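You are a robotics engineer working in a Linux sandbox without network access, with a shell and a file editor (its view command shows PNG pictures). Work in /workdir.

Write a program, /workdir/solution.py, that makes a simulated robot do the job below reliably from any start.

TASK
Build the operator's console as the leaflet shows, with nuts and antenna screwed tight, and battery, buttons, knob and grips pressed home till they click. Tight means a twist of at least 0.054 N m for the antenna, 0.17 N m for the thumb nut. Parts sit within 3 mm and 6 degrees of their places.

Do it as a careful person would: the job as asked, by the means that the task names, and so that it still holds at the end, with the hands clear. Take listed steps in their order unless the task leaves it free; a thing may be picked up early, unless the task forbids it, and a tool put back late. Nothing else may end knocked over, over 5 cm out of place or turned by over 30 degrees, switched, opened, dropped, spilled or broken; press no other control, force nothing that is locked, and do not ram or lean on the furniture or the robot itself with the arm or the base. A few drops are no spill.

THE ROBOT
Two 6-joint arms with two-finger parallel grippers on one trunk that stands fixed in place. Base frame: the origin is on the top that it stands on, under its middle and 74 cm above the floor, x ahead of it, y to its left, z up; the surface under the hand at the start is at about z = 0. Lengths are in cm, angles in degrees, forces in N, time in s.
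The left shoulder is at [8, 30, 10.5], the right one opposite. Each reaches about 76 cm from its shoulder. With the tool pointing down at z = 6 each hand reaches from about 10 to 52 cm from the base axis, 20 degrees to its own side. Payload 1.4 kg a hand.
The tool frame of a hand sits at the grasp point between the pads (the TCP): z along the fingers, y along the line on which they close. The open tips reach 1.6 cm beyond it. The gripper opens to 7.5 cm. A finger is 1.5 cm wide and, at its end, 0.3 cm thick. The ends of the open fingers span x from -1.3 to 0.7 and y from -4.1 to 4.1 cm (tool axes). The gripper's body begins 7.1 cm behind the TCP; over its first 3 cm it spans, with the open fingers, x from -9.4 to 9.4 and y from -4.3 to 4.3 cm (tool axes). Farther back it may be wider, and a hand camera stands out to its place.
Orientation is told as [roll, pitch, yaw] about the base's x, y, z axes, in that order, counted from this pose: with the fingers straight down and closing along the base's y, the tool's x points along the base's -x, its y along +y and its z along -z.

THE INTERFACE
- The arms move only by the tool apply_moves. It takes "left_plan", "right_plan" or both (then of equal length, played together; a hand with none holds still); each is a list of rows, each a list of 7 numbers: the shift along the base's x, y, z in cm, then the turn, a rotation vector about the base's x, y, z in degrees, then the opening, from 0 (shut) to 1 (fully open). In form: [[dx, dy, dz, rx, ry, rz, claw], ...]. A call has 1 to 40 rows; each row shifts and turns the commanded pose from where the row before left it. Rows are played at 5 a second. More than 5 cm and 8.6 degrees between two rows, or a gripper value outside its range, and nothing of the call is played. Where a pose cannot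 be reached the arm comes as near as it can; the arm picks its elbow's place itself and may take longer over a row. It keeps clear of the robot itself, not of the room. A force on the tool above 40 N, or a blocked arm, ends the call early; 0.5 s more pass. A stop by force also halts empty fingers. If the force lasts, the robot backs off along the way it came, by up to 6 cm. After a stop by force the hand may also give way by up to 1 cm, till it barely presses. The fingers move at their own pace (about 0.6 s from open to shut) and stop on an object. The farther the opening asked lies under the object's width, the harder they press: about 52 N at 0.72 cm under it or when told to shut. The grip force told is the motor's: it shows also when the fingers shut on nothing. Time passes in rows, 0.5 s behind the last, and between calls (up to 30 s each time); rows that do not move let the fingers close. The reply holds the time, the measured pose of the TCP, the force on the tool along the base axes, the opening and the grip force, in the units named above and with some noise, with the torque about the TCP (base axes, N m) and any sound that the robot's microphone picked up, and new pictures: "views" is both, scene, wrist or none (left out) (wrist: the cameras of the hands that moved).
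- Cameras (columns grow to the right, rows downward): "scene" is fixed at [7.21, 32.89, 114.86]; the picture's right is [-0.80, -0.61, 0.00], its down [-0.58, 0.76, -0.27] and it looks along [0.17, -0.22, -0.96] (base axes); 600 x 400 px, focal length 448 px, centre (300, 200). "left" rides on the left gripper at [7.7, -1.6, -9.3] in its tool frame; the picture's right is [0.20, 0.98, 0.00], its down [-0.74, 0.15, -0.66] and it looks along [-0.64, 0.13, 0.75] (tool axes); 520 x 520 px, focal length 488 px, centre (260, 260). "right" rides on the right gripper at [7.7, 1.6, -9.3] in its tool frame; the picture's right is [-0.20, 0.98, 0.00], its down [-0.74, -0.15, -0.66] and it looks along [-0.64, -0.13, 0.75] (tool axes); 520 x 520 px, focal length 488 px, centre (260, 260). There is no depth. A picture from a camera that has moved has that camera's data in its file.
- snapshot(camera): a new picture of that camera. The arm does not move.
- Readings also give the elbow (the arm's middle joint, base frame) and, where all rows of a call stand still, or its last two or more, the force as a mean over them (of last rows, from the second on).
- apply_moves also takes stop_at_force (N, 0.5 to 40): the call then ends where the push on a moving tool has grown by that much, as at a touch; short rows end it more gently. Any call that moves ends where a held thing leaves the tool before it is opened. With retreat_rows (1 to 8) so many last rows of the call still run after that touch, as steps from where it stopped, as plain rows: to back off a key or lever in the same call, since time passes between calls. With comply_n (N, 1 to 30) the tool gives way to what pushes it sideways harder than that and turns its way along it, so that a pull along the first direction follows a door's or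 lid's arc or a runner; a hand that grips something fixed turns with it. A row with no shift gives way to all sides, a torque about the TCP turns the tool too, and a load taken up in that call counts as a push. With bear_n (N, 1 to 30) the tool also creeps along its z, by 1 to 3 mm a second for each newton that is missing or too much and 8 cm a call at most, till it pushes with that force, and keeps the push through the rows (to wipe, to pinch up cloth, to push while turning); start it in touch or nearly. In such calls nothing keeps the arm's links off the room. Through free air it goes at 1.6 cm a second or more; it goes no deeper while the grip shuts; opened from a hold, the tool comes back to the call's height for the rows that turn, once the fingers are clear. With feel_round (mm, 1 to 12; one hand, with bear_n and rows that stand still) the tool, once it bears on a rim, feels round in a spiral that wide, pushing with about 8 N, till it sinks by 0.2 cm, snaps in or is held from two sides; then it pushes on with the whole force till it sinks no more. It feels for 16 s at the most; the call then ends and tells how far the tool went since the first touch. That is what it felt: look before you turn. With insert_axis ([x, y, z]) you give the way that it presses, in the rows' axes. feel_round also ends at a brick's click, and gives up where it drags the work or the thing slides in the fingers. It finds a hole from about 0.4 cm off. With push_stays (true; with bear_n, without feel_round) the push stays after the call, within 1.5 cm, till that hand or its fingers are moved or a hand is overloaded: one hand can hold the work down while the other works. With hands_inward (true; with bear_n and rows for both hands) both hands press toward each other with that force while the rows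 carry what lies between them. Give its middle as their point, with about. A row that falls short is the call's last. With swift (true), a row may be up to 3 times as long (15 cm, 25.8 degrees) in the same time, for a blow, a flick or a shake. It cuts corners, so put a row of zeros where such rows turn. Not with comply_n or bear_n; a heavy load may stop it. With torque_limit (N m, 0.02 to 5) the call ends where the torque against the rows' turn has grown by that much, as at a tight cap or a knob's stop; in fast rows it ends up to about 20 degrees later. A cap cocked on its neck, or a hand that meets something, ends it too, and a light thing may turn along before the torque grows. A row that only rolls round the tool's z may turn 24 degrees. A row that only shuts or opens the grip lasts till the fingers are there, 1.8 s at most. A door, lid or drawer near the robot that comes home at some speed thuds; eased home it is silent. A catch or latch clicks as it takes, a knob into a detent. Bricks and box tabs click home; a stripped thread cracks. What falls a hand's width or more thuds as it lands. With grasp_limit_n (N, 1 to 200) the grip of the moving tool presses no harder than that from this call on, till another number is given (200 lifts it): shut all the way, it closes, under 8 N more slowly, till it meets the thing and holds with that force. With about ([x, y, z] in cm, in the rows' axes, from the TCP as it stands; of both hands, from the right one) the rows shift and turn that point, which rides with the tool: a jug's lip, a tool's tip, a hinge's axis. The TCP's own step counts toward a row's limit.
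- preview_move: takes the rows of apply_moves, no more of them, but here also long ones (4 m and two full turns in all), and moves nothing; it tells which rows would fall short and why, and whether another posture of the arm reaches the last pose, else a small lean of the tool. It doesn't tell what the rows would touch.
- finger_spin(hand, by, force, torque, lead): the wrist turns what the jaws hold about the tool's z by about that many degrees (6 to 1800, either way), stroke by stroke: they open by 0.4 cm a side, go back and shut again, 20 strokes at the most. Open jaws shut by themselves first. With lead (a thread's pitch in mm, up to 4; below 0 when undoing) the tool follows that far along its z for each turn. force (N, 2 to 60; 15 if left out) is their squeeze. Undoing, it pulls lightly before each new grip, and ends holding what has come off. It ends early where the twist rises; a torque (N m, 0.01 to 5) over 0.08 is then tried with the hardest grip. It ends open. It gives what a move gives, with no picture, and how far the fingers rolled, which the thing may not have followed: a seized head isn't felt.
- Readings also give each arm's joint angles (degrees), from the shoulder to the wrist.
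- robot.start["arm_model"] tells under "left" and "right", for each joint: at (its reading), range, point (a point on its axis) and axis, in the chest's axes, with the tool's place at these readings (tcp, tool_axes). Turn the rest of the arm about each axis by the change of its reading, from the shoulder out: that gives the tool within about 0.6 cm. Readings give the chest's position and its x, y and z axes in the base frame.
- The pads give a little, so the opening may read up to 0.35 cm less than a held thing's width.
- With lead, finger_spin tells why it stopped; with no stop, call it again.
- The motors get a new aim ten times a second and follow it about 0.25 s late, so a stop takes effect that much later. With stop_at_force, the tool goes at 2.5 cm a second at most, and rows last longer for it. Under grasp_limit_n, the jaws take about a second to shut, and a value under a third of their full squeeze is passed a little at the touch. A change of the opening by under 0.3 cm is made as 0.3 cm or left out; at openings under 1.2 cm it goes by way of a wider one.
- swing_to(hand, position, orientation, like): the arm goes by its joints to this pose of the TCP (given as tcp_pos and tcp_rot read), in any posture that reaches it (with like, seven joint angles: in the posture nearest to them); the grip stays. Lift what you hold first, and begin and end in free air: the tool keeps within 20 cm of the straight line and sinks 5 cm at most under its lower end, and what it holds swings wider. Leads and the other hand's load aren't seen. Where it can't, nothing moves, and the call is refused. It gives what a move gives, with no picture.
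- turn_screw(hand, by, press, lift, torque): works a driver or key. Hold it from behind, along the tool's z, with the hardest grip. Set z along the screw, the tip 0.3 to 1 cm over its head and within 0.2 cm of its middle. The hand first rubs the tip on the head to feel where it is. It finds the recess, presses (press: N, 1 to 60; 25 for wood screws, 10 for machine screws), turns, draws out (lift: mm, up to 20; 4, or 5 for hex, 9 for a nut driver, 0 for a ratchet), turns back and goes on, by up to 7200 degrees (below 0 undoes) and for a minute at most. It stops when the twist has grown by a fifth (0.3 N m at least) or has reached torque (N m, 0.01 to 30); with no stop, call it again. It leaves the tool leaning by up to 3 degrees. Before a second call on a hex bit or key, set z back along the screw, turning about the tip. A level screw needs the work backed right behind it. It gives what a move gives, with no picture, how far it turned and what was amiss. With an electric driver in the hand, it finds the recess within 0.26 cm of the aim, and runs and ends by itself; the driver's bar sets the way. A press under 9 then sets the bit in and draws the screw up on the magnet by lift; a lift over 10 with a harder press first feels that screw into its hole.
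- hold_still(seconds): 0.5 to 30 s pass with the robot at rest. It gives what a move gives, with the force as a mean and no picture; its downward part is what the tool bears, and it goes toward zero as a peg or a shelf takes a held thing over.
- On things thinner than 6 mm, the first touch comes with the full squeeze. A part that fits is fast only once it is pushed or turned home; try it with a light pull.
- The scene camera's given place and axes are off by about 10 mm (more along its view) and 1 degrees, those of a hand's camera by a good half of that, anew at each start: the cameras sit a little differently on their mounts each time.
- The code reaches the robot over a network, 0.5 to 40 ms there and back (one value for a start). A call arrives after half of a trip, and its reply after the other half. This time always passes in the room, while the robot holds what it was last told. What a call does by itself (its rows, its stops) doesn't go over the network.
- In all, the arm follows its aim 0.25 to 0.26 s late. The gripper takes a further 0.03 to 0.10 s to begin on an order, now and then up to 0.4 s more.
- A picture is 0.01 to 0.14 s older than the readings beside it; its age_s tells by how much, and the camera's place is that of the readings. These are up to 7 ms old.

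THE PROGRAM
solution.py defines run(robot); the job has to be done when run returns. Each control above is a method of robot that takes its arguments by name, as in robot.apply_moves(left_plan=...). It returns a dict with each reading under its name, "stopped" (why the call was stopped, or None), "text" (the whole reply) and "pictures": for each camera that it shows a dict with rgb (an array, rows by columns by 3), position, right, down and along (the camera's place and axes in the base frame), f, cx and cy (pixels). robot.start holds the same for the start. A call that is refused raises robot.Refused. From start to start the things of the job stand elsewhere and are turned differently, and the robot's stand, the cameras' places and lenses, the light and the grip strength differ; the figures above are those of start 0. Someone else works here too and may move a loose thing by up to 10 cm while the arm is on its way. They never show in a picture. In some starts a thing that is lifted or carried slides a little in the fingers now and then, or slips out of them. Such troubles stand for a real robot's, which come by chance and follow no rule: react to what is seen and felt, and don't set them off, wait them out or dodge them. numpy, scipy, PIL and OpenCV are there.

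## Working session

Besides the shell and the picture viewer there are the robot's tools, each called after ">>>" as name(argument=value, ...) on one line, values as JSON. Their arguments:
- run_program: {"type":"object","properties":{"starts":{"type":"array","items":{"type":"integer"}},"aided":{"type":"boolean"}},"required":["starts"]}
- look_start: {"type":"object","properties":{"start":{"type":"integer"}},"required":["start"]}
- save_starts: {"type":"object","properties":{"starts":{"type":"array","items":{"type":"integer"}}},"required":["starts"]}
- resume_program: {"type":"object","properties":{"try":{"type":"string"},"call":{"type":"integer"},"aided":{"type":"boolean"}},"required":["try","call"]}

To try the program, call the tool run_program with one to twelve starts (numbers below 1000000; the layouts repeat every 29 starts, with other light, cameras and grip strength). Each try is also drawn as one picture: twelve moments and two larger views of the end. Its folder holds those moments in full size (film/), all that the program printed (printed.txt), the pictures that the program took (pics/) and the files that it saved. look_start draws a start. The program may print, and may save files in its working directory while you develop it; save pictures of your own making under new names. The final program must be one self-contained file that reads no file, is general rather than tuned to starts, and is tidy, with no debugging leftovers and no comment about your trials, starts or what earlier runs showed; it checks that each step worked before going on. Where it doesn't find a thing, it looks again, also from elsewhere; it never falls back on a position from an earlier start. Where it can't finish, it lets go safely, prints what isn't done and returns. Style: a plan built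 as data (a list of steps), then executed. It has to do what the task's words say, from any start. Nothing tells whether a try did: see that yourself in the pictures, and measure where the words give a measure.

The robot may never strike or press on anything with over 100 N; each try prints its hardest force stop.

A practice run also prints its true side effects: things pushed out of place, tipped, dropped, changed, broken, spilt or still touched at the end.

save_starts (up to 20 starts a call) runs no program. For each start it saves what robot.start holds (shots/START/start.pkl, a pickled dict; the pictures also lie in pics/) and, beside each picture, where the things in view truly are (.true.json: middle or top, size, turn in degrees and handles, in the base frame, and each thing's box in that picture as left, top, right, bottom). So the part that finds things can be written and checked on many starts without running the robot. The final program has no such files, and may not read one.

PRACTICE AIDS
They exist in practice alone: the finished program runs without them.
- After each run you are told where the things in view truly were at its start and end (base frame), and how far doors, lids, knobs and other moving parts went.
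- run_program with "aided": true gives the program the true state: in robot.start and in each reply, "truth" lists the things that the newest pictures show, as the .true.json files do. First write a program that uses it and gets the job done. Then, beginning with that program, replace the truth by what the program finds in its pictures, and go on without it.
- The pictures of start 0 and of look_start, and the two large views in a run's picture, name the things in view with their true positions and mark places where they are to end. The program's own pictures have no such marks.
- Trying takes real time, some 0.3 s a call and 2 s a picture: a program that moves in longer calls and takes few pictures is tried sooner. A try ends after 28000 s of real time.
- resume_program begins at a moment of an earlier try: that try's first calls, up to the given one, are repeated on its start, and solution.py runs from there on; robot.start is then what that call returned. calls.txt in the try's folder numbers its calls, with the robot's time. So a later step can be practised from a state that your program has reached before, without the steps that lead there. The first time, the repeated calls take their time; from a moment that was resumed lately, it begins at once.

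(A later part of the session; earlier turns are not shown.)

```bash
cd /workdir && cat src/a_geom.py src/b_parts.py
```

```text
from collections import namedtuple
from contextlib import suppress
from functools import cached_property

import cv2
import numpy as np
from scipy.spatial import ConvexHull
from scipy.spatial.transform import Rotation

cv2.setNumThreads(1)


# ----------------------------------------------------------------------------------------------
# Poses: 4 x 4 matrices, lengths in cm, angles in degrees
# ----------------------------------------------------------------------------------------------

DOWN = np.diag([-1.0, 1.0, -1.0])
UP = np.array([0.0, 0.0, 1.0])


def turn(vector):
    return Rotation.from_rotvec(np.radians(vector)).as_matrix()


def turn_of(matrix):
    return np.degrees(Rotation.from_matrix(matrix[:3, :3]).as_rotvec())


def pose(place=(0, 0, 0), axes=None, yaw=0.0):
    result = np.eye(4)
    result[:3, :3] = turn([0, 0, yaw]) if axes is None else axes
    result[:3, 3] = place
    return result


def nudge(step):
    """The pose that a small step (shift, then turn) stands for."""
    return pose(step[:3], turn(step[3:]))


def step_of(frame):
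    return np.r_[frame[:3, 3], turn_of(frame)]


def inv(frame):
    return pose(-frame[:3, :3].T @ frame[:3, 3], frame[:3, :3].T)


def carry(frame, points):
    return np.asarray(points, float) @ frame[:3, :3].T + frame[:3, 3]


def transfer(frame, about):
    """The matrix that turns a small step in the axes of about into the same motion in the axes of frame."""
    between = inv(frame) @ about
    axes = between[:3, :3]
    return np.block([[axes, np.radians(np.cross(between[:3, 3], axes.T)).T], [np.zeros((3, 3)), axes]])


def yaw_of(frame):
    return np.degrees(np.arctan2(frame[1, 0] - frame[0, 1], frame[0, 0] + frame[1, 1]))


def tilt_of(frame):
    return np.degrees(np.arccos(np.clip(frame[2, 2], -1, 1)))


def wrap(angle, period=360.0):
    return (angle + period / 2) % period - period / 2


def norm(vector):
    return float(np.linalg.norm(vector))


def unit(vectors):
    return vectors / (np.linalg.norm(vectors, axis=-1, keepdims=True) + 1e-12)


# ----------------------------------------------------------------------------------------------
# Shapes: unions of convex solids, each a stack of rings with a colour
# ----------------------------------------------------------------------------------------------

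def stack(colour, outlines, heights, at=(0, 0)):
    rings = [np.c_[np.add(outline, at), np.full(len(outline), z)] for outline, z in zip(outlines, heights)]
    return np.array(rings), colour


def circle(radius, sides=24):
    angles = (np.arange(sides) + 0.5) * 2 * np.pi / sides
    return np.c_[np.cos(angles), np.sin(angles)] * radius * (1 + 3.29 / sides ** 2)


def oblong(length, width, corner=0.0):
    signs = np.array([[1, 1], [-1, 1], [-1, -1], [1, -1]])
    centres = signs * [length / 2 - corner, width / 2 - corner]
    if not corner:
        return centres
    angles = np.radians(90 * np.arange(4)[:, None] + np.linspace(0, 90, 6))
    return (centres[:, None] + corner * np.stack([np.cos(angles), np.sin(angles)], -1)).reshape(-1, 2)


def block(colour, length, width, z0, z1, at=(0, 0), corner=0.0):
    return stack(colour, [oblong(length, width, corner)] * 2, [z0, z1], at)


def lathe(colour, *profile, at=(0, 0)):
    """A turned solid from (radius, height) pairs."""
    return stack(colour, [circle(radius) for radius, _ in profile], [z for _, z in profile], at)


def rod(colour, radius, z0, z1, at=(0, 0)):
    return lathe(colour, (radius, z0), (radius, z1), at=at)


def dome(radius, base, height, start=0):
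    return [(radius * np.cos(angle), base + height * np.sin(angle)) for angle in np.radians(np.arange(start, 81, 16))]


def moved(solids, frame):
    return [(carry(frame, rings), colour) for rings, colour in solids]


class Shape:
    """The corners, faces and edges of a list of solids."""

    def __init__(self, solids):
        self.solids = solids
        corners, planes, edges, self.spans = [], [], [], []
        for rings, _ in solids:
            points = rings.reshape(-1, 3)
            first, face = sum(map(len, corners)), sum(map(len, planes))
            hull = ConvexHull(points)
            faces, number = np.unique(hull.equations.round(5) + 0.0, axis=0, return_inverse=True)
            number = number.ravel()
            found = np.vstack([np.c_[np.delete(hull.simplices, k, 1), number, number[hull.neighbors[:, k]]]
                               for k in range(3)])
            found = found[found[:, 2] < found[:, 3]]
            if norm(rings[-1].mean(0) - rings[0].mean(0)) < 0.03:
                found = found[found[:, :2].min(1) >= rings.shape[1]]
            edges.append(found + [first, first, face, face])
            corners.append(points)
            planes.append(faces)
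            self.spans.append((first, face, face + len(faces)))
        self.corners, self.edges, planes = np.vstack(corners), np.vstack(edges), np.vstack(planes)
        self.normals, self.offsets = planes[:, :3], -planes[:, 3]
        self.sharp = (self.normals[self.edges[:, 2]] * self.normals[self.edges[:, 3]]).sum(1) < 0.8
        self.colours = np.array([colour for _, colour in solids], float)
        self.middle = (self.corners.min(0) + self.corners.max(0)) / 2
        self.size = norm(np.ptp(self.corners, axis=0))
# ----------------------------------------------------------------------------------------------
# The things on the table. The console's axes: x to the operator's right, y to the back, z up
# ----------------------------------------------------------------------------------------------

TABLE, SHADE, HOLE = (85, 112, 132), (44, 58, 70), (12, 12, 12)
BLACK, RUBBER, WHITE, PAPER = (29, 31, 32), (58, 63, 64), (150, 154, 152), (160, 163, 160)
GREY, LIP, BEIGE, STEEL, TIN = (102, 104, 102), (126, 128, 127), (133, 133, 122), (100, 118, 130), (118, 117, 110)
GREEN, YELLOW, BLUE, RED, ORANGE = (26, 82, 44), (152, 122, 20), (27, 62, 122), (128, 32, 29), (140, 65, 23)
BRASS, KNURL, RESIN, SCREEN, LIME = (114, 86, 19), (76, 76, 42), (17, 46, 26), (79, 93, 77), (115, 142, 12)

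FLOOR, STANDOFF, RIM, FACE, STEM, STUD, STICK = 0.5, 1.1, 3.9, 4.3, 5.2, 5.6, 7.7
STICKS = [(-8.0, -4.0), (8.0, -4.0)]
STUDS = [(-10.8, 0.6), (10.8, 0.6)]
PINS = [(4.2, 1.8), (-4.2, -1.5)]
KEYS = {"green": (GREEN, (-4.05, -4.3)), "yellow": (YELLOW, (-1.35, -4.3)),
        "blue": (BLUE, (1.35, -4.3)), "white": (WHITE, (4.05, -4.3))}
BATTERY, RADIO, DIAL, STOP = (-8.0, 4.2), (7.8, 4.4), (-2.8, 4.5), (2.6, 4.4)
PAINT = 0.004


def ring(colour, outer, inner, middle, z, at):
    return [rod(colour, outer, z, z + PAINT, at), rod(middle, inner, z, z + 2 * PAINT, at)]


def peg(colour, radius, z0, z1, at=(0, 0)):
    return lathe(colour, (radius, z0), (radius, z1 - 0.19), (radius - 0.09, z1), at=at)


def pocket(length, width, at):
    solids = []
    for side in range(4):
        span, breadth = (width, length) if side % 2 else (length, width)
        foot, top = (oblong(0.167, breadth + 0.11) + [span / 2 + gap, 0] for gap in (0.175, 0.27))
        wall = [stack(GREY, [foot, top], [FLOOR, 1.42]), stack(LIP, [top, top], [1.42, 1.42 + PAINT])]
        solids += moved(wall, pose([*at, 0], yaw=90 * side))
    return solids


def case_solids():
    outer, inner = oblong(25, 15, 0.8), oblong(24.2, 14.2)
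    corners = (outer[2::6] + outer[3::6]) / 2
    solids = [block(GREY, 24.2, 14.2, 0, FLOOR)]
    for side in range(4):
        after = (side + 1) % 4
        wall = [corners[side], *np.roll(outer, -6 * side, 0)[3:9], corners[after], inner[after], inner[side]]
        solids.append(stack(BEIGE, [wall, wall], [0, RIM]))
    for at in STICKS:
        solids += pocket(3.4, 3.4, at)
    solids += pocket(3.6, 2.8, RADIO) + pocket(4.4, 2.8, BATTERY)
    solids.append(block(RED, 0.87, 2.55, FLOOR, FLOOR + 0.04, (-9.59, 4.2)))
    solids += [rod(LIP, 0.38, FLOOR, STANDOFF, (x, y)) for x in (-4.2, 4.2) for y in (-5.4, 5.4)]
    solids += [rod(LIP, 0.47, FLOOR, STANDOFF, at) for at in PINS]
    for at in STUDS:
        solids += [rod(GREY, 0.63, FLOOR, RIM, at), rod(WHITE, 0.29, RIM, STUD, at)]
    return solids + moved([block(ORANGE, 20, 1.36, 0, PAINT, (0, 2.11))], pose([0, -7.5, 0], turn([90, 0, 0])))


def board_solids():
    solids = [block(RESIN, 10.4, 12.2, 0, 0.2), block(BLACK, 2.2, 1.95, 0.2, 1.4)]
    solids += [block(WHITE, 0.23, 2.0, 0.2, 2.0, (0.44 * fin - 1.1, 0)) for fin in range(6)]
    for at in PINS:
        solids += ring(BRASS, 0.54, 0.34, SHADE, 0.2, at)
    for at in [at for _, at in KEYS.values()] + [DIAL, STOP]:
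        size = 1.97 if at == STOP else 1.36
        solids += [block(BLACK, size, size, 0.2, 2.16, at), peg(STEEL if at == DIAL else WHITE, 0.3, 2.16, 4.1, at)]
    return solids


def panel_solids():
    solids = [block(BLACK, 25, 15, 0, 0.4, corner=0.8), block(BLACK, 5.55, 2.38, 0.4, 1.81),
              block(SCREEN, 4.83, 1.67, 1.81, 1.81 + PAINT), rod(SHADE, 0.62, 0.4, 0.4 + PAINT, RADIO)]
    for colour, at in KEYS.values():
        solids += ring(colour, 1.228, 0.955, BLACK, 0.4, at)
    solids += ring(WHITE, 1.56, 1.38, BLACK, 0.4, DIAL) + ring(YELLOW, 2.236, 0.836, BLACK, 0.4, STOP)
    solids += [rod(SHADE, 1.03, 0.4, 0.4 + PAINT, at) for at in STICKS]
    return solids + [rod(HOLE, 0.335, 0.4, 0.4 + PAINT, at) for at in STUDS]


def leaflet_solids():
    sheet = [block(PAPER, 42, 29.7, -0.3, 0, (0, 14.85)), block(BLACK, 11.2, 7.9, 0, PAINT, (12, 5.1))]
    return moved(sheet, pose([0, 0, 0.5], turn([58, 0, 0])))


class Kind:
    """A sort of thing: its looks, the turn after which it looks the same, and how it is gripped.

    level is the height at which the pads take it; widths are its sizes there along its y and x.
    bulk stands for it where the hand has to keep clear of it.
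    """

    def __init__(self, name, solids, period=0, level=None, widths=(), count=1, bulk=None):
        self.name, self.shape, self.period, self.count = name, Shape(solids), period, count
        self.level, self.widths = level, widths
        self.bulk = bulk or [solid for solid in solids if np.ptp(solid[0].reshape(-1, 3), axis=0).min() > 0.1]
        self.palette = np.unique(self.shape.colours, axis=0)


KINDS = {kind.name: kind for kind in [
    Kind("case", case_solids(), 360),
    Kind("leaflet", leaflet_solids(), 360,
         bulk=[block(PAPER, 43, 18 - y, 0, 3 + 1.75 * y, (0, 8.7 + y / 2)) for y in np.arange(0, 15, 1.5)]),
    Kind("ball in its dish", [lathe(LIME, *dome(3.3, 4.0, 3.3, -48))],
         bulk=[rod(BLACK, 7.4, 0, 2.7), rod(LIME, 3.7, 0, 7.7)]),
    Kind("face panel", panel_solids(), 360, 1.3, (2.38, 5.55)),
    Kind("circuit board", board_solids(), 360, 1.25, (2.0, 2.43)),
    Kind("joystick module", [block(BLACK, 3.4, 3.4, 0, 2.3), lathe(WHITE, (1.22, 2.3), (1.08, 2.85)),
                             peg(STEEL, 0.3, 2.85, 7.2)], 90, 1.85, (3.4, 3.4), count=2),
    Kind("radio module", [block(RESIN, 3.6, 2.8, 0, 0.42), block(STEEL, 3.59, 2.79, 0.42, 2.15),
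                          block(TIN, 3.59, 2.79, 2.15, 2.15 + PAINT), rod(BRASS, 0.405, 2.15, 4.0),
                          peg(BRASS, 0.32, 4.0, 4.6)], 180, 1.8, (2.8, 3.6)),
    Kind("battery", [block(BLUE, 4.4, 2.8, 0, 2.35), block(RED, 1.04, 2.8, 2.35, 2.35 + PAINT, (-1.68, 0))]
         + [block(WHITE, *bar, 2.35, 2.35 + 2 * PAINT, (-1.7, 0)) for bar in ((0.75, 0.26), (0.26, 0.75))],
         360, 1.85, (2.8, 4.4)),
    Kind("antenna", [rod(KNURL, 0.7, 0, 1.79), lathe(BLACK, (0.58, 1.79), (0.485, 5.9), (0.29, 6.2))],
         level=1.2, widths=(1.4,)),
    Kind("dust boot", [rod((44, 48, 51), 1.7, 0, 0.75), rod((55, 59, 62), 1.26, 0.75, 1.32),
                       rod((70, 74, 76), 0.8, 1.32, 1.85), rod(HOLE, 0.335, 1.85, 1.85 + PAINT)], level=0.85, widths=(3.4,), count=2),
    Kind("stop button", [rod((60, 14, 14), 0.9, 0, 0.95), lathe(RED, (1.6, 0.95), *dome(1.6, 1.66, 0.45))],
         level=1.2, widths=(3.2,)),
    Kind("ball grip", [rod(ORANGE, 0.6, 0, 0.7), lathe(ORANGE, *dome(1.325, 1.4, 1.35, -48))],
         level=1.4, widths=(2.7,), count=2),
    Kind("dial knob", [lathe(STEEL, (1.1, 0), (1.015, 1.75)), rod(WHITE, 1.015, 1.75, 1.75 + PAINT)],
         level=1.1, widths=(2.2,)),
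    Kind("thumb nut", [rod(KNURL, 0.62, 0, 0.4), rod(KNURL, 1.08, 0.4, 1.5), *ring(BRASS, 1.08, 0.313, HOLE, 1.5, (0, 0))],
         level=1.05, widths=(2.2,), count=2),
    *[Kind(name + " button", [lathe(colour, (0.9, 0), (0.84, 1.39))], level=1.0, widths=(1.8,))
      for name, (colour, _) in KEYS.items()]]}

# One finger in the tool's frame, ring by ring from the tip, when the gripper is shut.
FINGER = np.array([[[0.63, 0.0, 1.6], [-0.41, 0.0, 1.55], [-0.16, 0.15, 1.55], [0.695, 0.27, 1.61]],
                   [[0.724, 0.0, 0.1], [-1.59, 0.0, 0.26], [-1.34, 0.15, 0.26], [0.7, 0.75, -1.08]],
                   [[0.647, 0.126, -2.0], [-2.61, 0.07, -0.85], [-2.36, 0.22, -0.85], [0.728, 1.1, -2.0]],
                   [[0.847, 0.385, -5.9], [-5.13, 0.24, -3.64], [-4.88, 0.39, -3.64], [0.69, 2.42, -5.09]],
                   [[0.7, 0.6, -7.5], [-7.5, 0.4, -7.0], [-7.25, 0.55, -7.0], [0.18, 2.44, -7.5]]])
PAD = np.array([0.0, 0.0, 1.0])
WIDEST = 7.5


def fingers(opening):
    return Shape([(((FINGER + [0, opening / 2, 0]) * [1, side, 1])[first:first + 2], BLACK)
                  for side in (1, -1) for first in range(4)])
```

```bash
cd /workdir && cat src/i_job.py
```

```text
# ----------------------------------------------------------------------------------------------
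# The job
# ----------------------------------------------------------------------------------------------

LOOKOUTS = [(31, 8), (13, 11), (46, 8), (47, 26), (33, 25), (22, 32), (13, 50), (30, 46), (47, 44), (44, 58), (28, 60)]


class Job:
    def __init__(self, robot):
        self.robot, self.world = robot, World()
        self.arms = [Arm(robot, self.world, name) for name in ("left", "right")]
        self.wall = max(45, robot.start["left_tcp_pos"][1] + 8)

    def room(self, arm, but=None):
        return Room(arm, self.wall, but)

    def look(self, arm, reply=None):
        reply = reply if reply and arm.name in reply.get("pictures", {}) else self.robot.snapshot(camera=arm.name)
        look = Look(self.world, arm, reply["pictures"][arm.name])
        look.track_all()
        look.discover()
        if self.world.case.known:
            self.wall = self.world.frame(self.world.case)[1, 3] + 58
        shown(look)  #dbg
        return look

    def cloud(self, arm):
        cloud = hand_cloud(max(arm.opening, arm.claw * WIDEST))
        return np.vstack([cloud, part_cloud(arm.held.kind, arm.grip())]) if arm.held else cloud

    def travel(self, arm, goal, level=CRUISE, **options):
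        for other in self.arms:
            if other is not arm and np.abs(other.link - PARK).max() > 5 and goal is not PARK:
                self.travel(other, PARK)
        room, cloud = self.room(arm), self.cloud(arm)
        path = room.route(arm.link, goal, cloud, level)
        if path is None:
            first, second = room.route(arm.link, PARK, cloud, level), room.route(PARK, goal, cloud, level)
            if first is None or second is None:
                raise Trouble("there is no free way for the arm")
            path = first + second
        if not arm.synced:
            arm.sync()
        reply = arm.move(path, **options)
        if reply["stopped"]:
            raise Trouble(reply["stopped"])
        return reply

    def view(self, spot, distance=34.0):
        """Looks down on a spot of the table with the nearer hand."""
        spot = np.array([*spot[:2], 0.0])
        for arm in sorted(self.arms, key=lambda one: -one.side * spot[1])[:1 if abs(spot[1]) > 12 else 2]:
            for reach in (distance, 0.85 * distance, 1.15 * distance):
                posture = self.room(arm).viewpoint(spot, reach)
                if posture is not None:
                    arm.claw = 1.0
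                    with suppress(Trouble):
                        return self.look(arm, self.travel(arm, posture, views="wrist"))
        note("NO VIEW", spot)  #dbg
        return None

    def survey(self, done, shift=0.0):
        """Looks over the table, side by side and from the middle outward, until done() says so."""
        for side in (1, -1):
            for x, y in LOOKOUTS:
                middle = self.world.state[self.world.case.slots[1]] if self.world.case.known else 0
                if done():
                    return
                if abs(side * y - middle) < 56:
                    self.view([x + shift, side * (y + shift)])

    def find(self, name):
        """The loose things of a kind; looks again, closer and from elsewhere, until there is one."""
        world = self.world
        for shift in (0, -5, 4):
            hints = sorted((hint for hint in world.hints if hint[1] == name), key=lambda hint: -hint[0])
            world.hints = [hint for hint in world.hints if hint[1] != name]
            for _, _, place in hints[:4]:
                if not world.loose(name):
                    self.view(place, 27)
            self.survey(lambda: world.loose(name), shift)
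            if world.loose(name):
                return world.loose(name)
        raise Trouble(f"the {name} is nowhere to be seen")

    def base(self, step):
        """The thing that a step's part goes onto, and the part's place on it."""
        bases = [thing for thing in self.world.things if thing.kind.name == step.base and (thing.step or step.base == "case")]
        base = min(bases, key=lambda thing: norm(np.subtract(step.place, thing.step.place)) if thing.step else 0)
        return base, np.subtract(step.place, base.step.place if base.step else 0)

    def seat(self, step):
        base, place = self.base(step)
        return self.world.ground(base) @ pose([*place, step.seat])

    def home_in(self, arm, target, point, gap, tolerance, lever=0.0):
        """Hovers gap above the pose target(), so that lowering the shoulder alone lands a point of the tool there."""
        look = None
        for _ in range(7):
            goal = target()
            height = carry(goal, point)[2] + gap
            miss = norm(arm.miss(goal, point, lever))
            astray = miss > 0.5 or not -0.2 < arm.height(point) - height < 0.4
            note("  home", miss * 10, "over", arm.height(point) - height + gap, "turn", turn_of(goal[:3, :3] @ arm.tool()[:3, :3].T))  #dbg
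            if look and not astray and miss < 1.3 * tolerance:
                break
            if astray:
                hover = arm.lowered(arm.posture(goal, arm.link)[0], point, height)
                arm.move(self.room(arm).column(hover, arm.height(point) - height)[::-1], 0.3)
            if look:
                arm.trim(goal, point, lever, tolerance)
            look = self.look(arm)
            if arm.held and not look.holding:
                raise Trouble("the part has moved in the fingers")
        return look

    def pick(self, thing, grip):
        arm, world, kind = grip.arm, self.world, thing.kind
        before = world.frame(thing)
        arm.claw = (grip.width + GAPE) / WIDEST
        above = self.room(arm).column(arm.posture(before @ grip.tool)[0], 6.5)[-1]
        look = self.look(arm, self.travel(arm, above, views="wrist"))
        if thing not in look.seen or norm((world.frame(thing) - before)[:2, 3]) > 1.5:
            raise Trouble(f"the {kind.name} is not where it was")

        def target():
            return world.frame(thing) @ grip.tool

        self.home_in(arm, target, PAD, 0.6, 0.08, 2.0 if kind.period else 0.0)
        self.look(arm, arm.sink(PAD, carry(target(), PAD)[2], views="wrist"))
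        reply = arm.spread(0, grasp_limit_n=8 if kind.name == "dust boot" else 200, views="wrist")
        look = Look(world, arm, reply["pictures"][arm.name])
        if not look.track(thing, 0.15) or abs(arm.opening - grip.width) > 0.6:
            raise Trouble(f"the fingers have not taken the {kind.name} properly")
        arm.held, arm.hold, thing.known = thing, inv(arm.camera()) @ world.frame(thing), False
        note("GRIP", kind.name, arm.name, "opening", arm.opening, "pad in part", carry(inv(arm.grip()), PAD), "off", step_of(inv(grip.tool) @ inv(arm.grip())))  #dbg
        shown(look)  #dbg

    def bring(self, arm, frame, rise):
        """Carries the held part to rise above a pose or one that is as good; returns the turn between the two."""
        kind, room = arm.held.kind, self.room(arm)
        turns = np.array([pose(yaw=yaw) for yaw in range(0, 360, kind.period or 10)])
        tools = frame @ turns @ inv(arm.grip())
        costs = rate(room, tools, arm.opening + LET_GO, min(rise, 2.5))
        if not np.isfinite(costs.min()):
            raise Trouble("the hand cannot get there with this grip")
        best = costs.argmin()
        look = self.look(arm, self.travel(arm, room.column(arm.posture(tools[best])[0], rise)[-1], 3, views="wrist"))
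        if not look.holding:
            raise Trouble("the part has moved in the fingers")
        return turns[best]

    def let_go(self, arm, rise):
        """Opens the fingers, rises and looks at what was held."""
        arm.held = None
        arm.spread(arm.opening + LET_GO + 0.2, grasp_limit_n=200)
        return self.look(arm, arm.move(self.room(arm).column(arm.link, rise)[1:], 0.3, views="wrist"))

    def set_down(self, arm, frame):
        thing = arm.held
        frame = frame @ self.bring(arm, frame, 2.5)
        point = arm.grip()[:3, 3]
        arm.move(self.room(arm).column(arm.posture(frame @ inv(arm.grip()), arm.link)[0], 2)[::-1], 0.2, False)
        arm.sink(point, -0.25, False)
        arm.relax()
        there = arm.tool() @ arm.grip()
        self.world.put(thing, [*there[:2, 3], yaw_of(there)], (0.3, 0.3, 3))
        self.let_go(arm, 5)

    def insert(self, arm, step):
        thing, world = arm.held, self.world
        depth = step.entry - step.seat
        lever = min(thing.kind.shape.size / 2.7, 11) if thing.kind.period else 0.0
        turned = self.bring(arm, self.seat(step), max(depth + 1.8, 4.6 if lever > 10 else 0))

        def target(height=step.entry):
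            return self.seat(step) @ turned @ pose(UP * (height - step.seat)) @ inv(arm.grip())

        def offset():
            return step_of(inv(self.seat(step) @ turned) @ arm.tool() @ arm.grip())

        point = arm.grip()[:3, 3]
        for attempt in range(4):
            self.home_in(arm, target, point, 0.5, 0.04, lever)
            self.look(arm, arm.sink(point, step.entry - 0.45, False, views="wrist"))
            note("SUNK", step.part, "below entry", step.entry - arm.height(point), offset())  #dbg
            if arm.height(point) < step.entry - 0.2:
                break
            arm.sink(point, step.entry + 0.5)
        for force in (10, 20, 31) if step.action == "press" else (3,):
            reply = arm.push(arm.posture(target(step.seat), arm.link)[0], point, force)
            note("PUSH", force, offset(), reply[arm.name + "_force"])  #dbg
            if "click" in reply["text"]:
                break
        self.look(arm, arm.relax(views="wrist"))
        note("RELAXED", offset())  #dbg
        if step.action == "screw":
            for _ in range(3):
                reply = arm.read(self.robot.finger_spin(hand=arm.name, by=1800, torque=0.2 if "nut" in step.part else 0.07, lead=1.0))
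                note("SPUN", offset())  #dbg
                if reply["stopped"] or "rose" in reply["text"]:
                    break
            arm.sync()
        base, place = self.base(step)
        world.put(thing, [*place, yaw_of(turned)], (0.06, 0.06, 0.3 + 0.8 / max(lever, 1)), pose(UP * step.seat), base)
        thing.step = step
        look = self.let_go(arm, 3.5)
        note("DONE", step.part, thing in look.seen, world.state[thing.slots] - [*place, yaw_of(turned)])  #dbg

    def install(self, step):
        for _ in range(5):
            try:
                plans = [Planner([self.room(arm, thing) for arm in self.arms], thing, self.seat(step), step)
                         for thing in self.find(step.part)]
                plan = min(plans, key=lambda one: one.cost)
                note("PLAN", step.part, plan.cost, plan.grip.arm.name, plan.frame[:2, 3], "lean", np.degrees(np.arcsin(-plan.grip.tool[2, :2])), None if plan.relay is None else plan.relay[:2, 3])  #dbg
                if not np.isfinite(plan.cost):
                    raise Trouble(f"no grip reaches the {step.part}")
                self.pick(plan.thing, plan.grip)
                if plan.relay is None:
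                    return self.insert(plan.grip.arm, step)
                self.set_down(plan.grip.arm, plan.relay)
            except Trouble as trouble:
                note("TROUBLE", str(trouble))  #dbg
                if any(arm.held for arm in self.arms):
                    raise
        raise Trouble("no luck")
```

```bash
cd /workdir && cat src/f_hand.py src/d_arm.py
```

```text
class Trouble(Exception):
    """Something did not go as planned; the step is taken up again from what is seen."""


class Arm:
    """One arm. Postures are angles of its links, as they would read without the play of the gears."""

    def __init__(self, robot, world, name):
        self.robot, self.world, self.name = robot, world, name
        self.side = 1 if name == "left" else -1
        self.chain = Chain(robot.start["arm_model"][name], np.array(robot.start["chest position"]))
        self.slots = np.arange(len(ARM_DOUBT)) + (name == "right") * len(ARM_DOUBT)
        self.gain, self.mounted = np.float32([0.87, 0.94, 1.03]), False
        self.held = self.hold = self.link = None
        self.lag, self.claw = np.zeros((2, 6)), 1.0
        self.read(robot.start)
        self.aim, self.synced = self.q.copy(), False

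    def read(self, reply):
        axes = Rotation.from_euler("xyz", reply[self.name + "_tcp_rot"], degrees=True).as_matrix() @ DOWN
        angles = np.array(reply[self.name + "_joint angles"])[JOINTS]
        self.q = self.chain.solve(pose(reply[self.name + "_tcp_pos"], axes), angles)[0]
        self.link = self.q if self.link is None else np.clip(self.link, self.q - PLAY, self.q + PLAY)
        self.opening, self.reply = reply[self.name + "_opening"], reply
        return reply

    def error(self, q):
        state = self.world.state[self.slots]
        return state[OFFSETS] + state[SLACK] + SAG * self.chain.weight(q)

    def true(self, q):
        return q + self.error(q)

    def stand(self):
        return nudge(self.world.state[self.slots[STAND]])

    def mount(self):
        return MOUNTS[self.name] @ nudge(self.world.state[self.slots[MOUNT]])

    def tool(self, q=None):
        return self.stand() @ self.chain.place(self.true(self.link if q is None else q))

    def camera(self):
        return self.tool() @ self.mount()

    def grip(self):
        """The pose of what the hand holds, in the tool's frame."""
        return self.mount() @ self.hold

    def posture(self, goal, near=None):
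        """The postures that bring the tool to the goals, and how far they stay from the joints' limits."""
        goal = inv(self.stand()) @ goal
        if near is None:
            away = goal[..., :2, 3] - self.chain.pivots[0, :2]
            near = np.tile([0.0, 15, 85, 65, 90, 0], away.shape[:-1] + (1,))
            near[..., 0] = -np.degrees(np.arctan2(away[..., 1], away[..., 0]))
            near[..., 5] = wrap(np.degrees(np.arctan2(-goal[..., 0, 1], goal[..., 1, 1])) + near[..., 0])
        q, miss = self.chain.solve(goal, near)
        q = wrap(q - self.error(q))
        return q, np.where(miss < 0.02, self.chain.margin(q), -10)

    def play(self, aims, **options):
        """Commands these joint angles, one for each row or more where they lie too far apart."""
        ends = np.array([self.aim, *aims])
        counts = np.ceil(1.08 * strides(self.chain.place(ends))).clip(1).astype(int)
        aims = np.vstack([ends[:1], *(np.linspace(a, b, count + 1)[1:] for a, b, count in zip(ends, ends[1:], counts))])
        frames = self.chain.place(aims)
        rows = [[*map(float, b[:3, 3] - a[:3, 3]), *map(float, turn_of(b[:3, :3] @ a[:3, :3].T)), float(self.claw)]
                for a, b in zip(frames, frames[1:])]
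        for first in range(0, len(rows), 40):
            reply = self.robot.apply_moves(**{self.name + "_plan": rows[first:first + 40]}, **options)
            self.aim = aims[min(first + 40, len(rows))]
            self.read(reply)
            if reply["stopped"]:
                note("STOPPED", reply["stopped"])  #dbg
                self.aim, self.synced = self.q.copy(), False
                break
        return reply

    def lead(self, q, way):
        """How far the command has to lead a link that is to move this way."""
        return way * (self.chain.drag(q) + PLAY + np.where(way > 0, self.lag[0], self.lag[1]))

    def move(self, path, pace=0.9, free=True, **options):
        """Moves through postures at a share of full speed and eases into the last."""
        path = np.array([self.link, *path])
        fine = np.vstack([path[:1], *(np.linspace(a, b, 9)[1:] for a, b in zip(path, path[1:]))])
        marks = np.r_[0, np.cumsum(strides(self.chain.place(fine)) + 1e-6)] / pace
        count = int(np.ceil(marks[-1] + 1))
        left = np.arange(count)[::-1]
        left = np.where(left < 2, left ** 2 / 3, left - 0.9).clip(0, marks[-1])
        rows = np.array([np.interp(marks[-1] - left, marks, joint) for joint in fine.T]).T
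        return self.follow(rows, free, **options)

    def follow(self, rows, free=True, extra=0.0, **options):
        """Plays one posture a row. Joints that are to stay are left to their friction."""
        aims, link, turned, offset, way = [], self.link, self.link, self.aim - self.link, np.zeros(6)
        for row in rows:
            moving = np.abs(row - link) > 0.06
            turned = np.where(moving & (np.sign(row - link) != way), link, turned)
            way, link = np.where(moving, np.sign(row - link), way), np.where(moving, row, link)
            aims.append(row + np.where(way == 0, 0.7 * offset, self.lead(row, way)))
        self.link = turned
        reply = self.play(np.array(aims) + extra, **options)
        late = way * (link - self.link) * (np.abs(link - turned) > 0.45)
        note("    late", late, "way", way.astype(int))  #dbg
        if free and not reply["stopped"]:
            self.lag += 0.2 * np.clip(late, -0.5, 0.5) * [way > 0, way < 0]
        return reply

    def height(self, point, q=None):
        return carry(self.tool(q), point)[2]

    def lowered(self, q, point, height):
        """The posture in which the shoulder alone has brought a point of the tool to this height."""
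        q = q.copy()
        for _ in range(4):
            q[1] += np.clip((height - self.height(point, q)) / self.chain.motions(q, point)[1, 2], -8, 8)
        return q

    def miss(self, goal, point, lever):
        """By how much, across and in yaw at the end of a lever, lowering the shoulder would miss the goal."""
        tool = self.tool(self.lowered(self.link, point, carry(goal, point)[2]))
        yaw = turn_of(goal[:3, :3] @ tool[:3, :3].T)[2]
        return np.r_[(carry(goal, point) - carry(tool, point))[:2], np.radians(yaw) * lever]

    def trim(self, goal, point, lever, tolerance):
        """Takes out a small miss with the wrist. A joint cannot creep, so for a short step it backs off first."""
        joints = [3, 4, 5] if lever else [3, 4]
        for _ in range(6):
            miss = self.miss(goal, point, lever)
            note("   trim", miss * 10)  #dbg
            if norm(miss) < tolerance:
                return
            motions = self.chain.motions(self.true(self.link), point)
            motions -= motions[:, 2:3] * motions[1] / motions[1, 2]
            effects = (motions[joints][:, [0, 1, 5]] * [1, 1, np.radians(lever)]).T
            step = np.zeros(6)
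            step[joints] = np.linalg.lstsq(effects, miss, rcond=0.03)[0].clip(-3, 3)
            sizes = np.abs(step[joints]) * np.linalg.norm(effects, axis=0)
            step[joints] *= sizes >= min(0.55 * tolerance, sizes.max())
            run = np.sign(step) * np.maximum(np.abs(step), 0.8)
            self.follow([self.link + step - share * run for share in (1, 1, 0.5, 0.15, 0)])

    def sink(self, point, height, free=True, **options):
        landing = self.lowered(self.link, point, height)
        count = int(abs(self.height(point) - height) / 0.3) + 2
        return self.follow(np.linspace(self.link, landing, count + 1)[1:], free, **options)

    def push(self, q, point, force):
        """Goes down to a posture, bearing on a point of the tool with a growing force. Returns the reply."""
        posture = self.true(q)
        load = self.chain.torques(posture, carry(self.chain.place(posture), point), -force * UP) / STIFFNESS
        rows = np.linspace(self.link, q, int(abs(self.height(point) - self.height(point, q)) / 0.35) + 3)[1:]
        shares = np.r_[np.zeros(len(rows)), np.linspace(0, 1, int(force / 5) + 2)[1:]]
        return self.follow([*rows, *[q] * (len(shares) - len(rows))], False, shares[:, None] * load)

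    def relax(self, **options):
        return self.play(np.linspace(self.aim, self.q, 4)[1:], **options)

    def sync(self):
        """Makes the commanded pose known again, after a stop or after the robot has moved by itself."""
        frame = self.chain.place(self.q)
        angles = Rotation.from_matrix(frame[:3, :3] @ DOWN).as_euler("xyz", degrees=True)
        self.aim, self.synced = self.q.copy(), True
        self.read(self.robot.swing_to(hand=self.name, position=frame[:3, 3].tolist(), orientation=angles.tolist(),
                                      like=np.insert(self.q, 2, 0).tolist()))

    def spread(self, opening, **options):
        self.claw = float(np.clip(opening / WIDEST, 0, 1))
        return self.play([self.aim], **options)


def strides(frames):
    """The steps between poses, in units of the longest row."""
    shifts = np.linalg.norm(np.diff(frames[:, :3, 3], axis=0), axis=1)
    turns = np.degrees(np.arccos(np.clip(((frames[1:, :3, :3] * frames[:-1, :3, :3]).sum((1, 2)) - 1) / 2, -1, 1)))
    return np.maximum(shifts / 5, turns / 8.6)
# ----------------------------------------------------------------------------------------------
# Arms: kinematics, and joint commands that allow for friction
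# ----------------------------------------------------------------------------------------------

JOINTS = [0, 1, 3, 4, 5, 6]
STIFFNESS = np.radians([80.0, 80.0, 80.0, 10.0, 10.0, 10.0])
MASSES = np.triu(np.tile([1.4, 1.0, 0.45, 0.4, 0.7], (6, 1)), -1)
SAG = np.array([0.0, 0.04, 0.0, 0.5, 0.7, 0.0])
PLAY = np.array([0.15, 0.03, 0.0, 0.06, 0.1, 0.17])
MOUNTS = {"left": nudge(np.array([7.73, -1.63, -9.33, -34.32, -27.97, 74.70])),
          "right": nudge(np.array([7.73, 1.63, -9.33, -29.48, -36.25, 96.82]))}


class Chain:
    """The joints of one arm. All methods take one posture or an array of them."""

    def __init__(self, model, chest):
        self.rest, self.range = np.array(model["at"])[JOINTS], np.array(model["range"])[JOINTS]
        self.pivots, self.axes = np.array(model["point"])[JOINTS] + chest, unit(np.array(model["axis"])[JOINTS])
        self.tool = pose(np.add(model["tcp"], chest), turn(turn_of(np.array(model["tool_axes"]).T)))
        self.twists = np.zeros((6, 4, 4))
        self.twists[:, :3, :3] = np.cross(np.eye(3), self.axes[:, None])
        self.twists[:, :3, 3] = np.cross(self.pivots, self.axes)

    def links(self, q):
        """The tool's pose, and a point on and the direction of each joint's axis."""
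        angles = np.radians(q - self.rest)[..., None, None]
        frames = np.eye(4) + np.sin(angles) * self.twists + (1 - np.cos(angles)) * (self.twists @ self.twists)
        for joint in range(1, 6):
            frames[..., joint, :, :] = frames[..., joint - 1, :, :] @ frames[..., joint, :, :]
        pivots = (frames[..., :3, :3] @ self.pivots[:, :, None])[..., 0] + frames[..., :3, 3]
        return frames[..., 5, :, :] @ self.tool, pivots, (frames[..., :3, :3] @ self.axes[:, :, None])[..., 0]

    def place(self, q):
        return self.links(q)[0]

    def solve(self, goal, q, rounds=25):
        """The posture nearest to q that puts the tool at the goal, and by how much it misses."""
        q = np.broadcast_to(q, goal.shape[:-2] + (6,)).copy()
        for _ in range(rounds):
            tool, pivots, axes = self.links(q)
            rest = goal[..., :3, :3] @ tool[..., :3, :3].swapaxes(-1, -2)
            twist = (rest - rest.swapaxes(-1, -2))[..., [2, 0, 1], [1, 2, 0]]
            twist = unit(twist) * np.arctan2(np.linalg.norm(twist, axis=-1), np.einsum("...ii", rest) - 1)[..., None]
            error = np.concatenate([goal[..., :3, 3] - tool[..., :3, 3], 20 * twist], -1)
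            if np.abs(error).max() < 1e-4:
                break
            slopes = np.concatenate([np.cross(axes, tool[..., None, :3, 3] - pivots), 20 * axes], -1)
            step = np.linalg.solve(slopes @ slopes.swapaxes(-1, -2) + 0.3 * np.eye(6), slopes @ error[..., None])
            step = np.degrees(step[..., 0])
            q += step * np.minimum(1, 25 / (np.abs(step).max(-1, keepdims=True) + 1e-9))
        return q, np.abs(error).max(-1)

    def margin(self, q):
        return np.minimum(q - self.range[:, 0], self.range[:, 1] - q).min(-1)

    def motions(self, q, point):
        """How a degree of each joint shifts a point of the tool and turns the tool."""
        tool, pivots, axes = self.links(q)
        return np.c_[np.radians(np.cross(axes, carry(tool, point) - pivots)), axes]

    def torques(self, q, point, force):
        """What a force (N) at a point means for each joint (N m)."""
        _, pivots, axes = self.links(q)
        return (axes * np.cross(point - pivots, force)).sum(-1) / 100

    def weight(self, q):
        """The torques with which the arm's own weight loads its joints."""
        tool, pivots, axes = self.links(q)
        hand = tool[..., None, :3, :] @ [1.0, 0.0, -10.0, 1.0]
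        centres = np.concatenate([(pivots[..., 1:3, :] + pivots[..., 2:4, :]) / 2, pivots[..., 4:, :], hand], -2)
        moments = MASSES @ centres - MASSES.sum(1)[:, None] * pivots
        return (axes * np.cross(moments, -0.0981 * UP)).sum(-1)

    def drag(self, q):
        """How far each joint trails its command."""
        return np.array([0.42, 0.35, 0.4, 0.75, 0.8, 0.9]) + [0, 0.11, 0.12, 0, 0, 0] * np.abs(self.weight(q))
```

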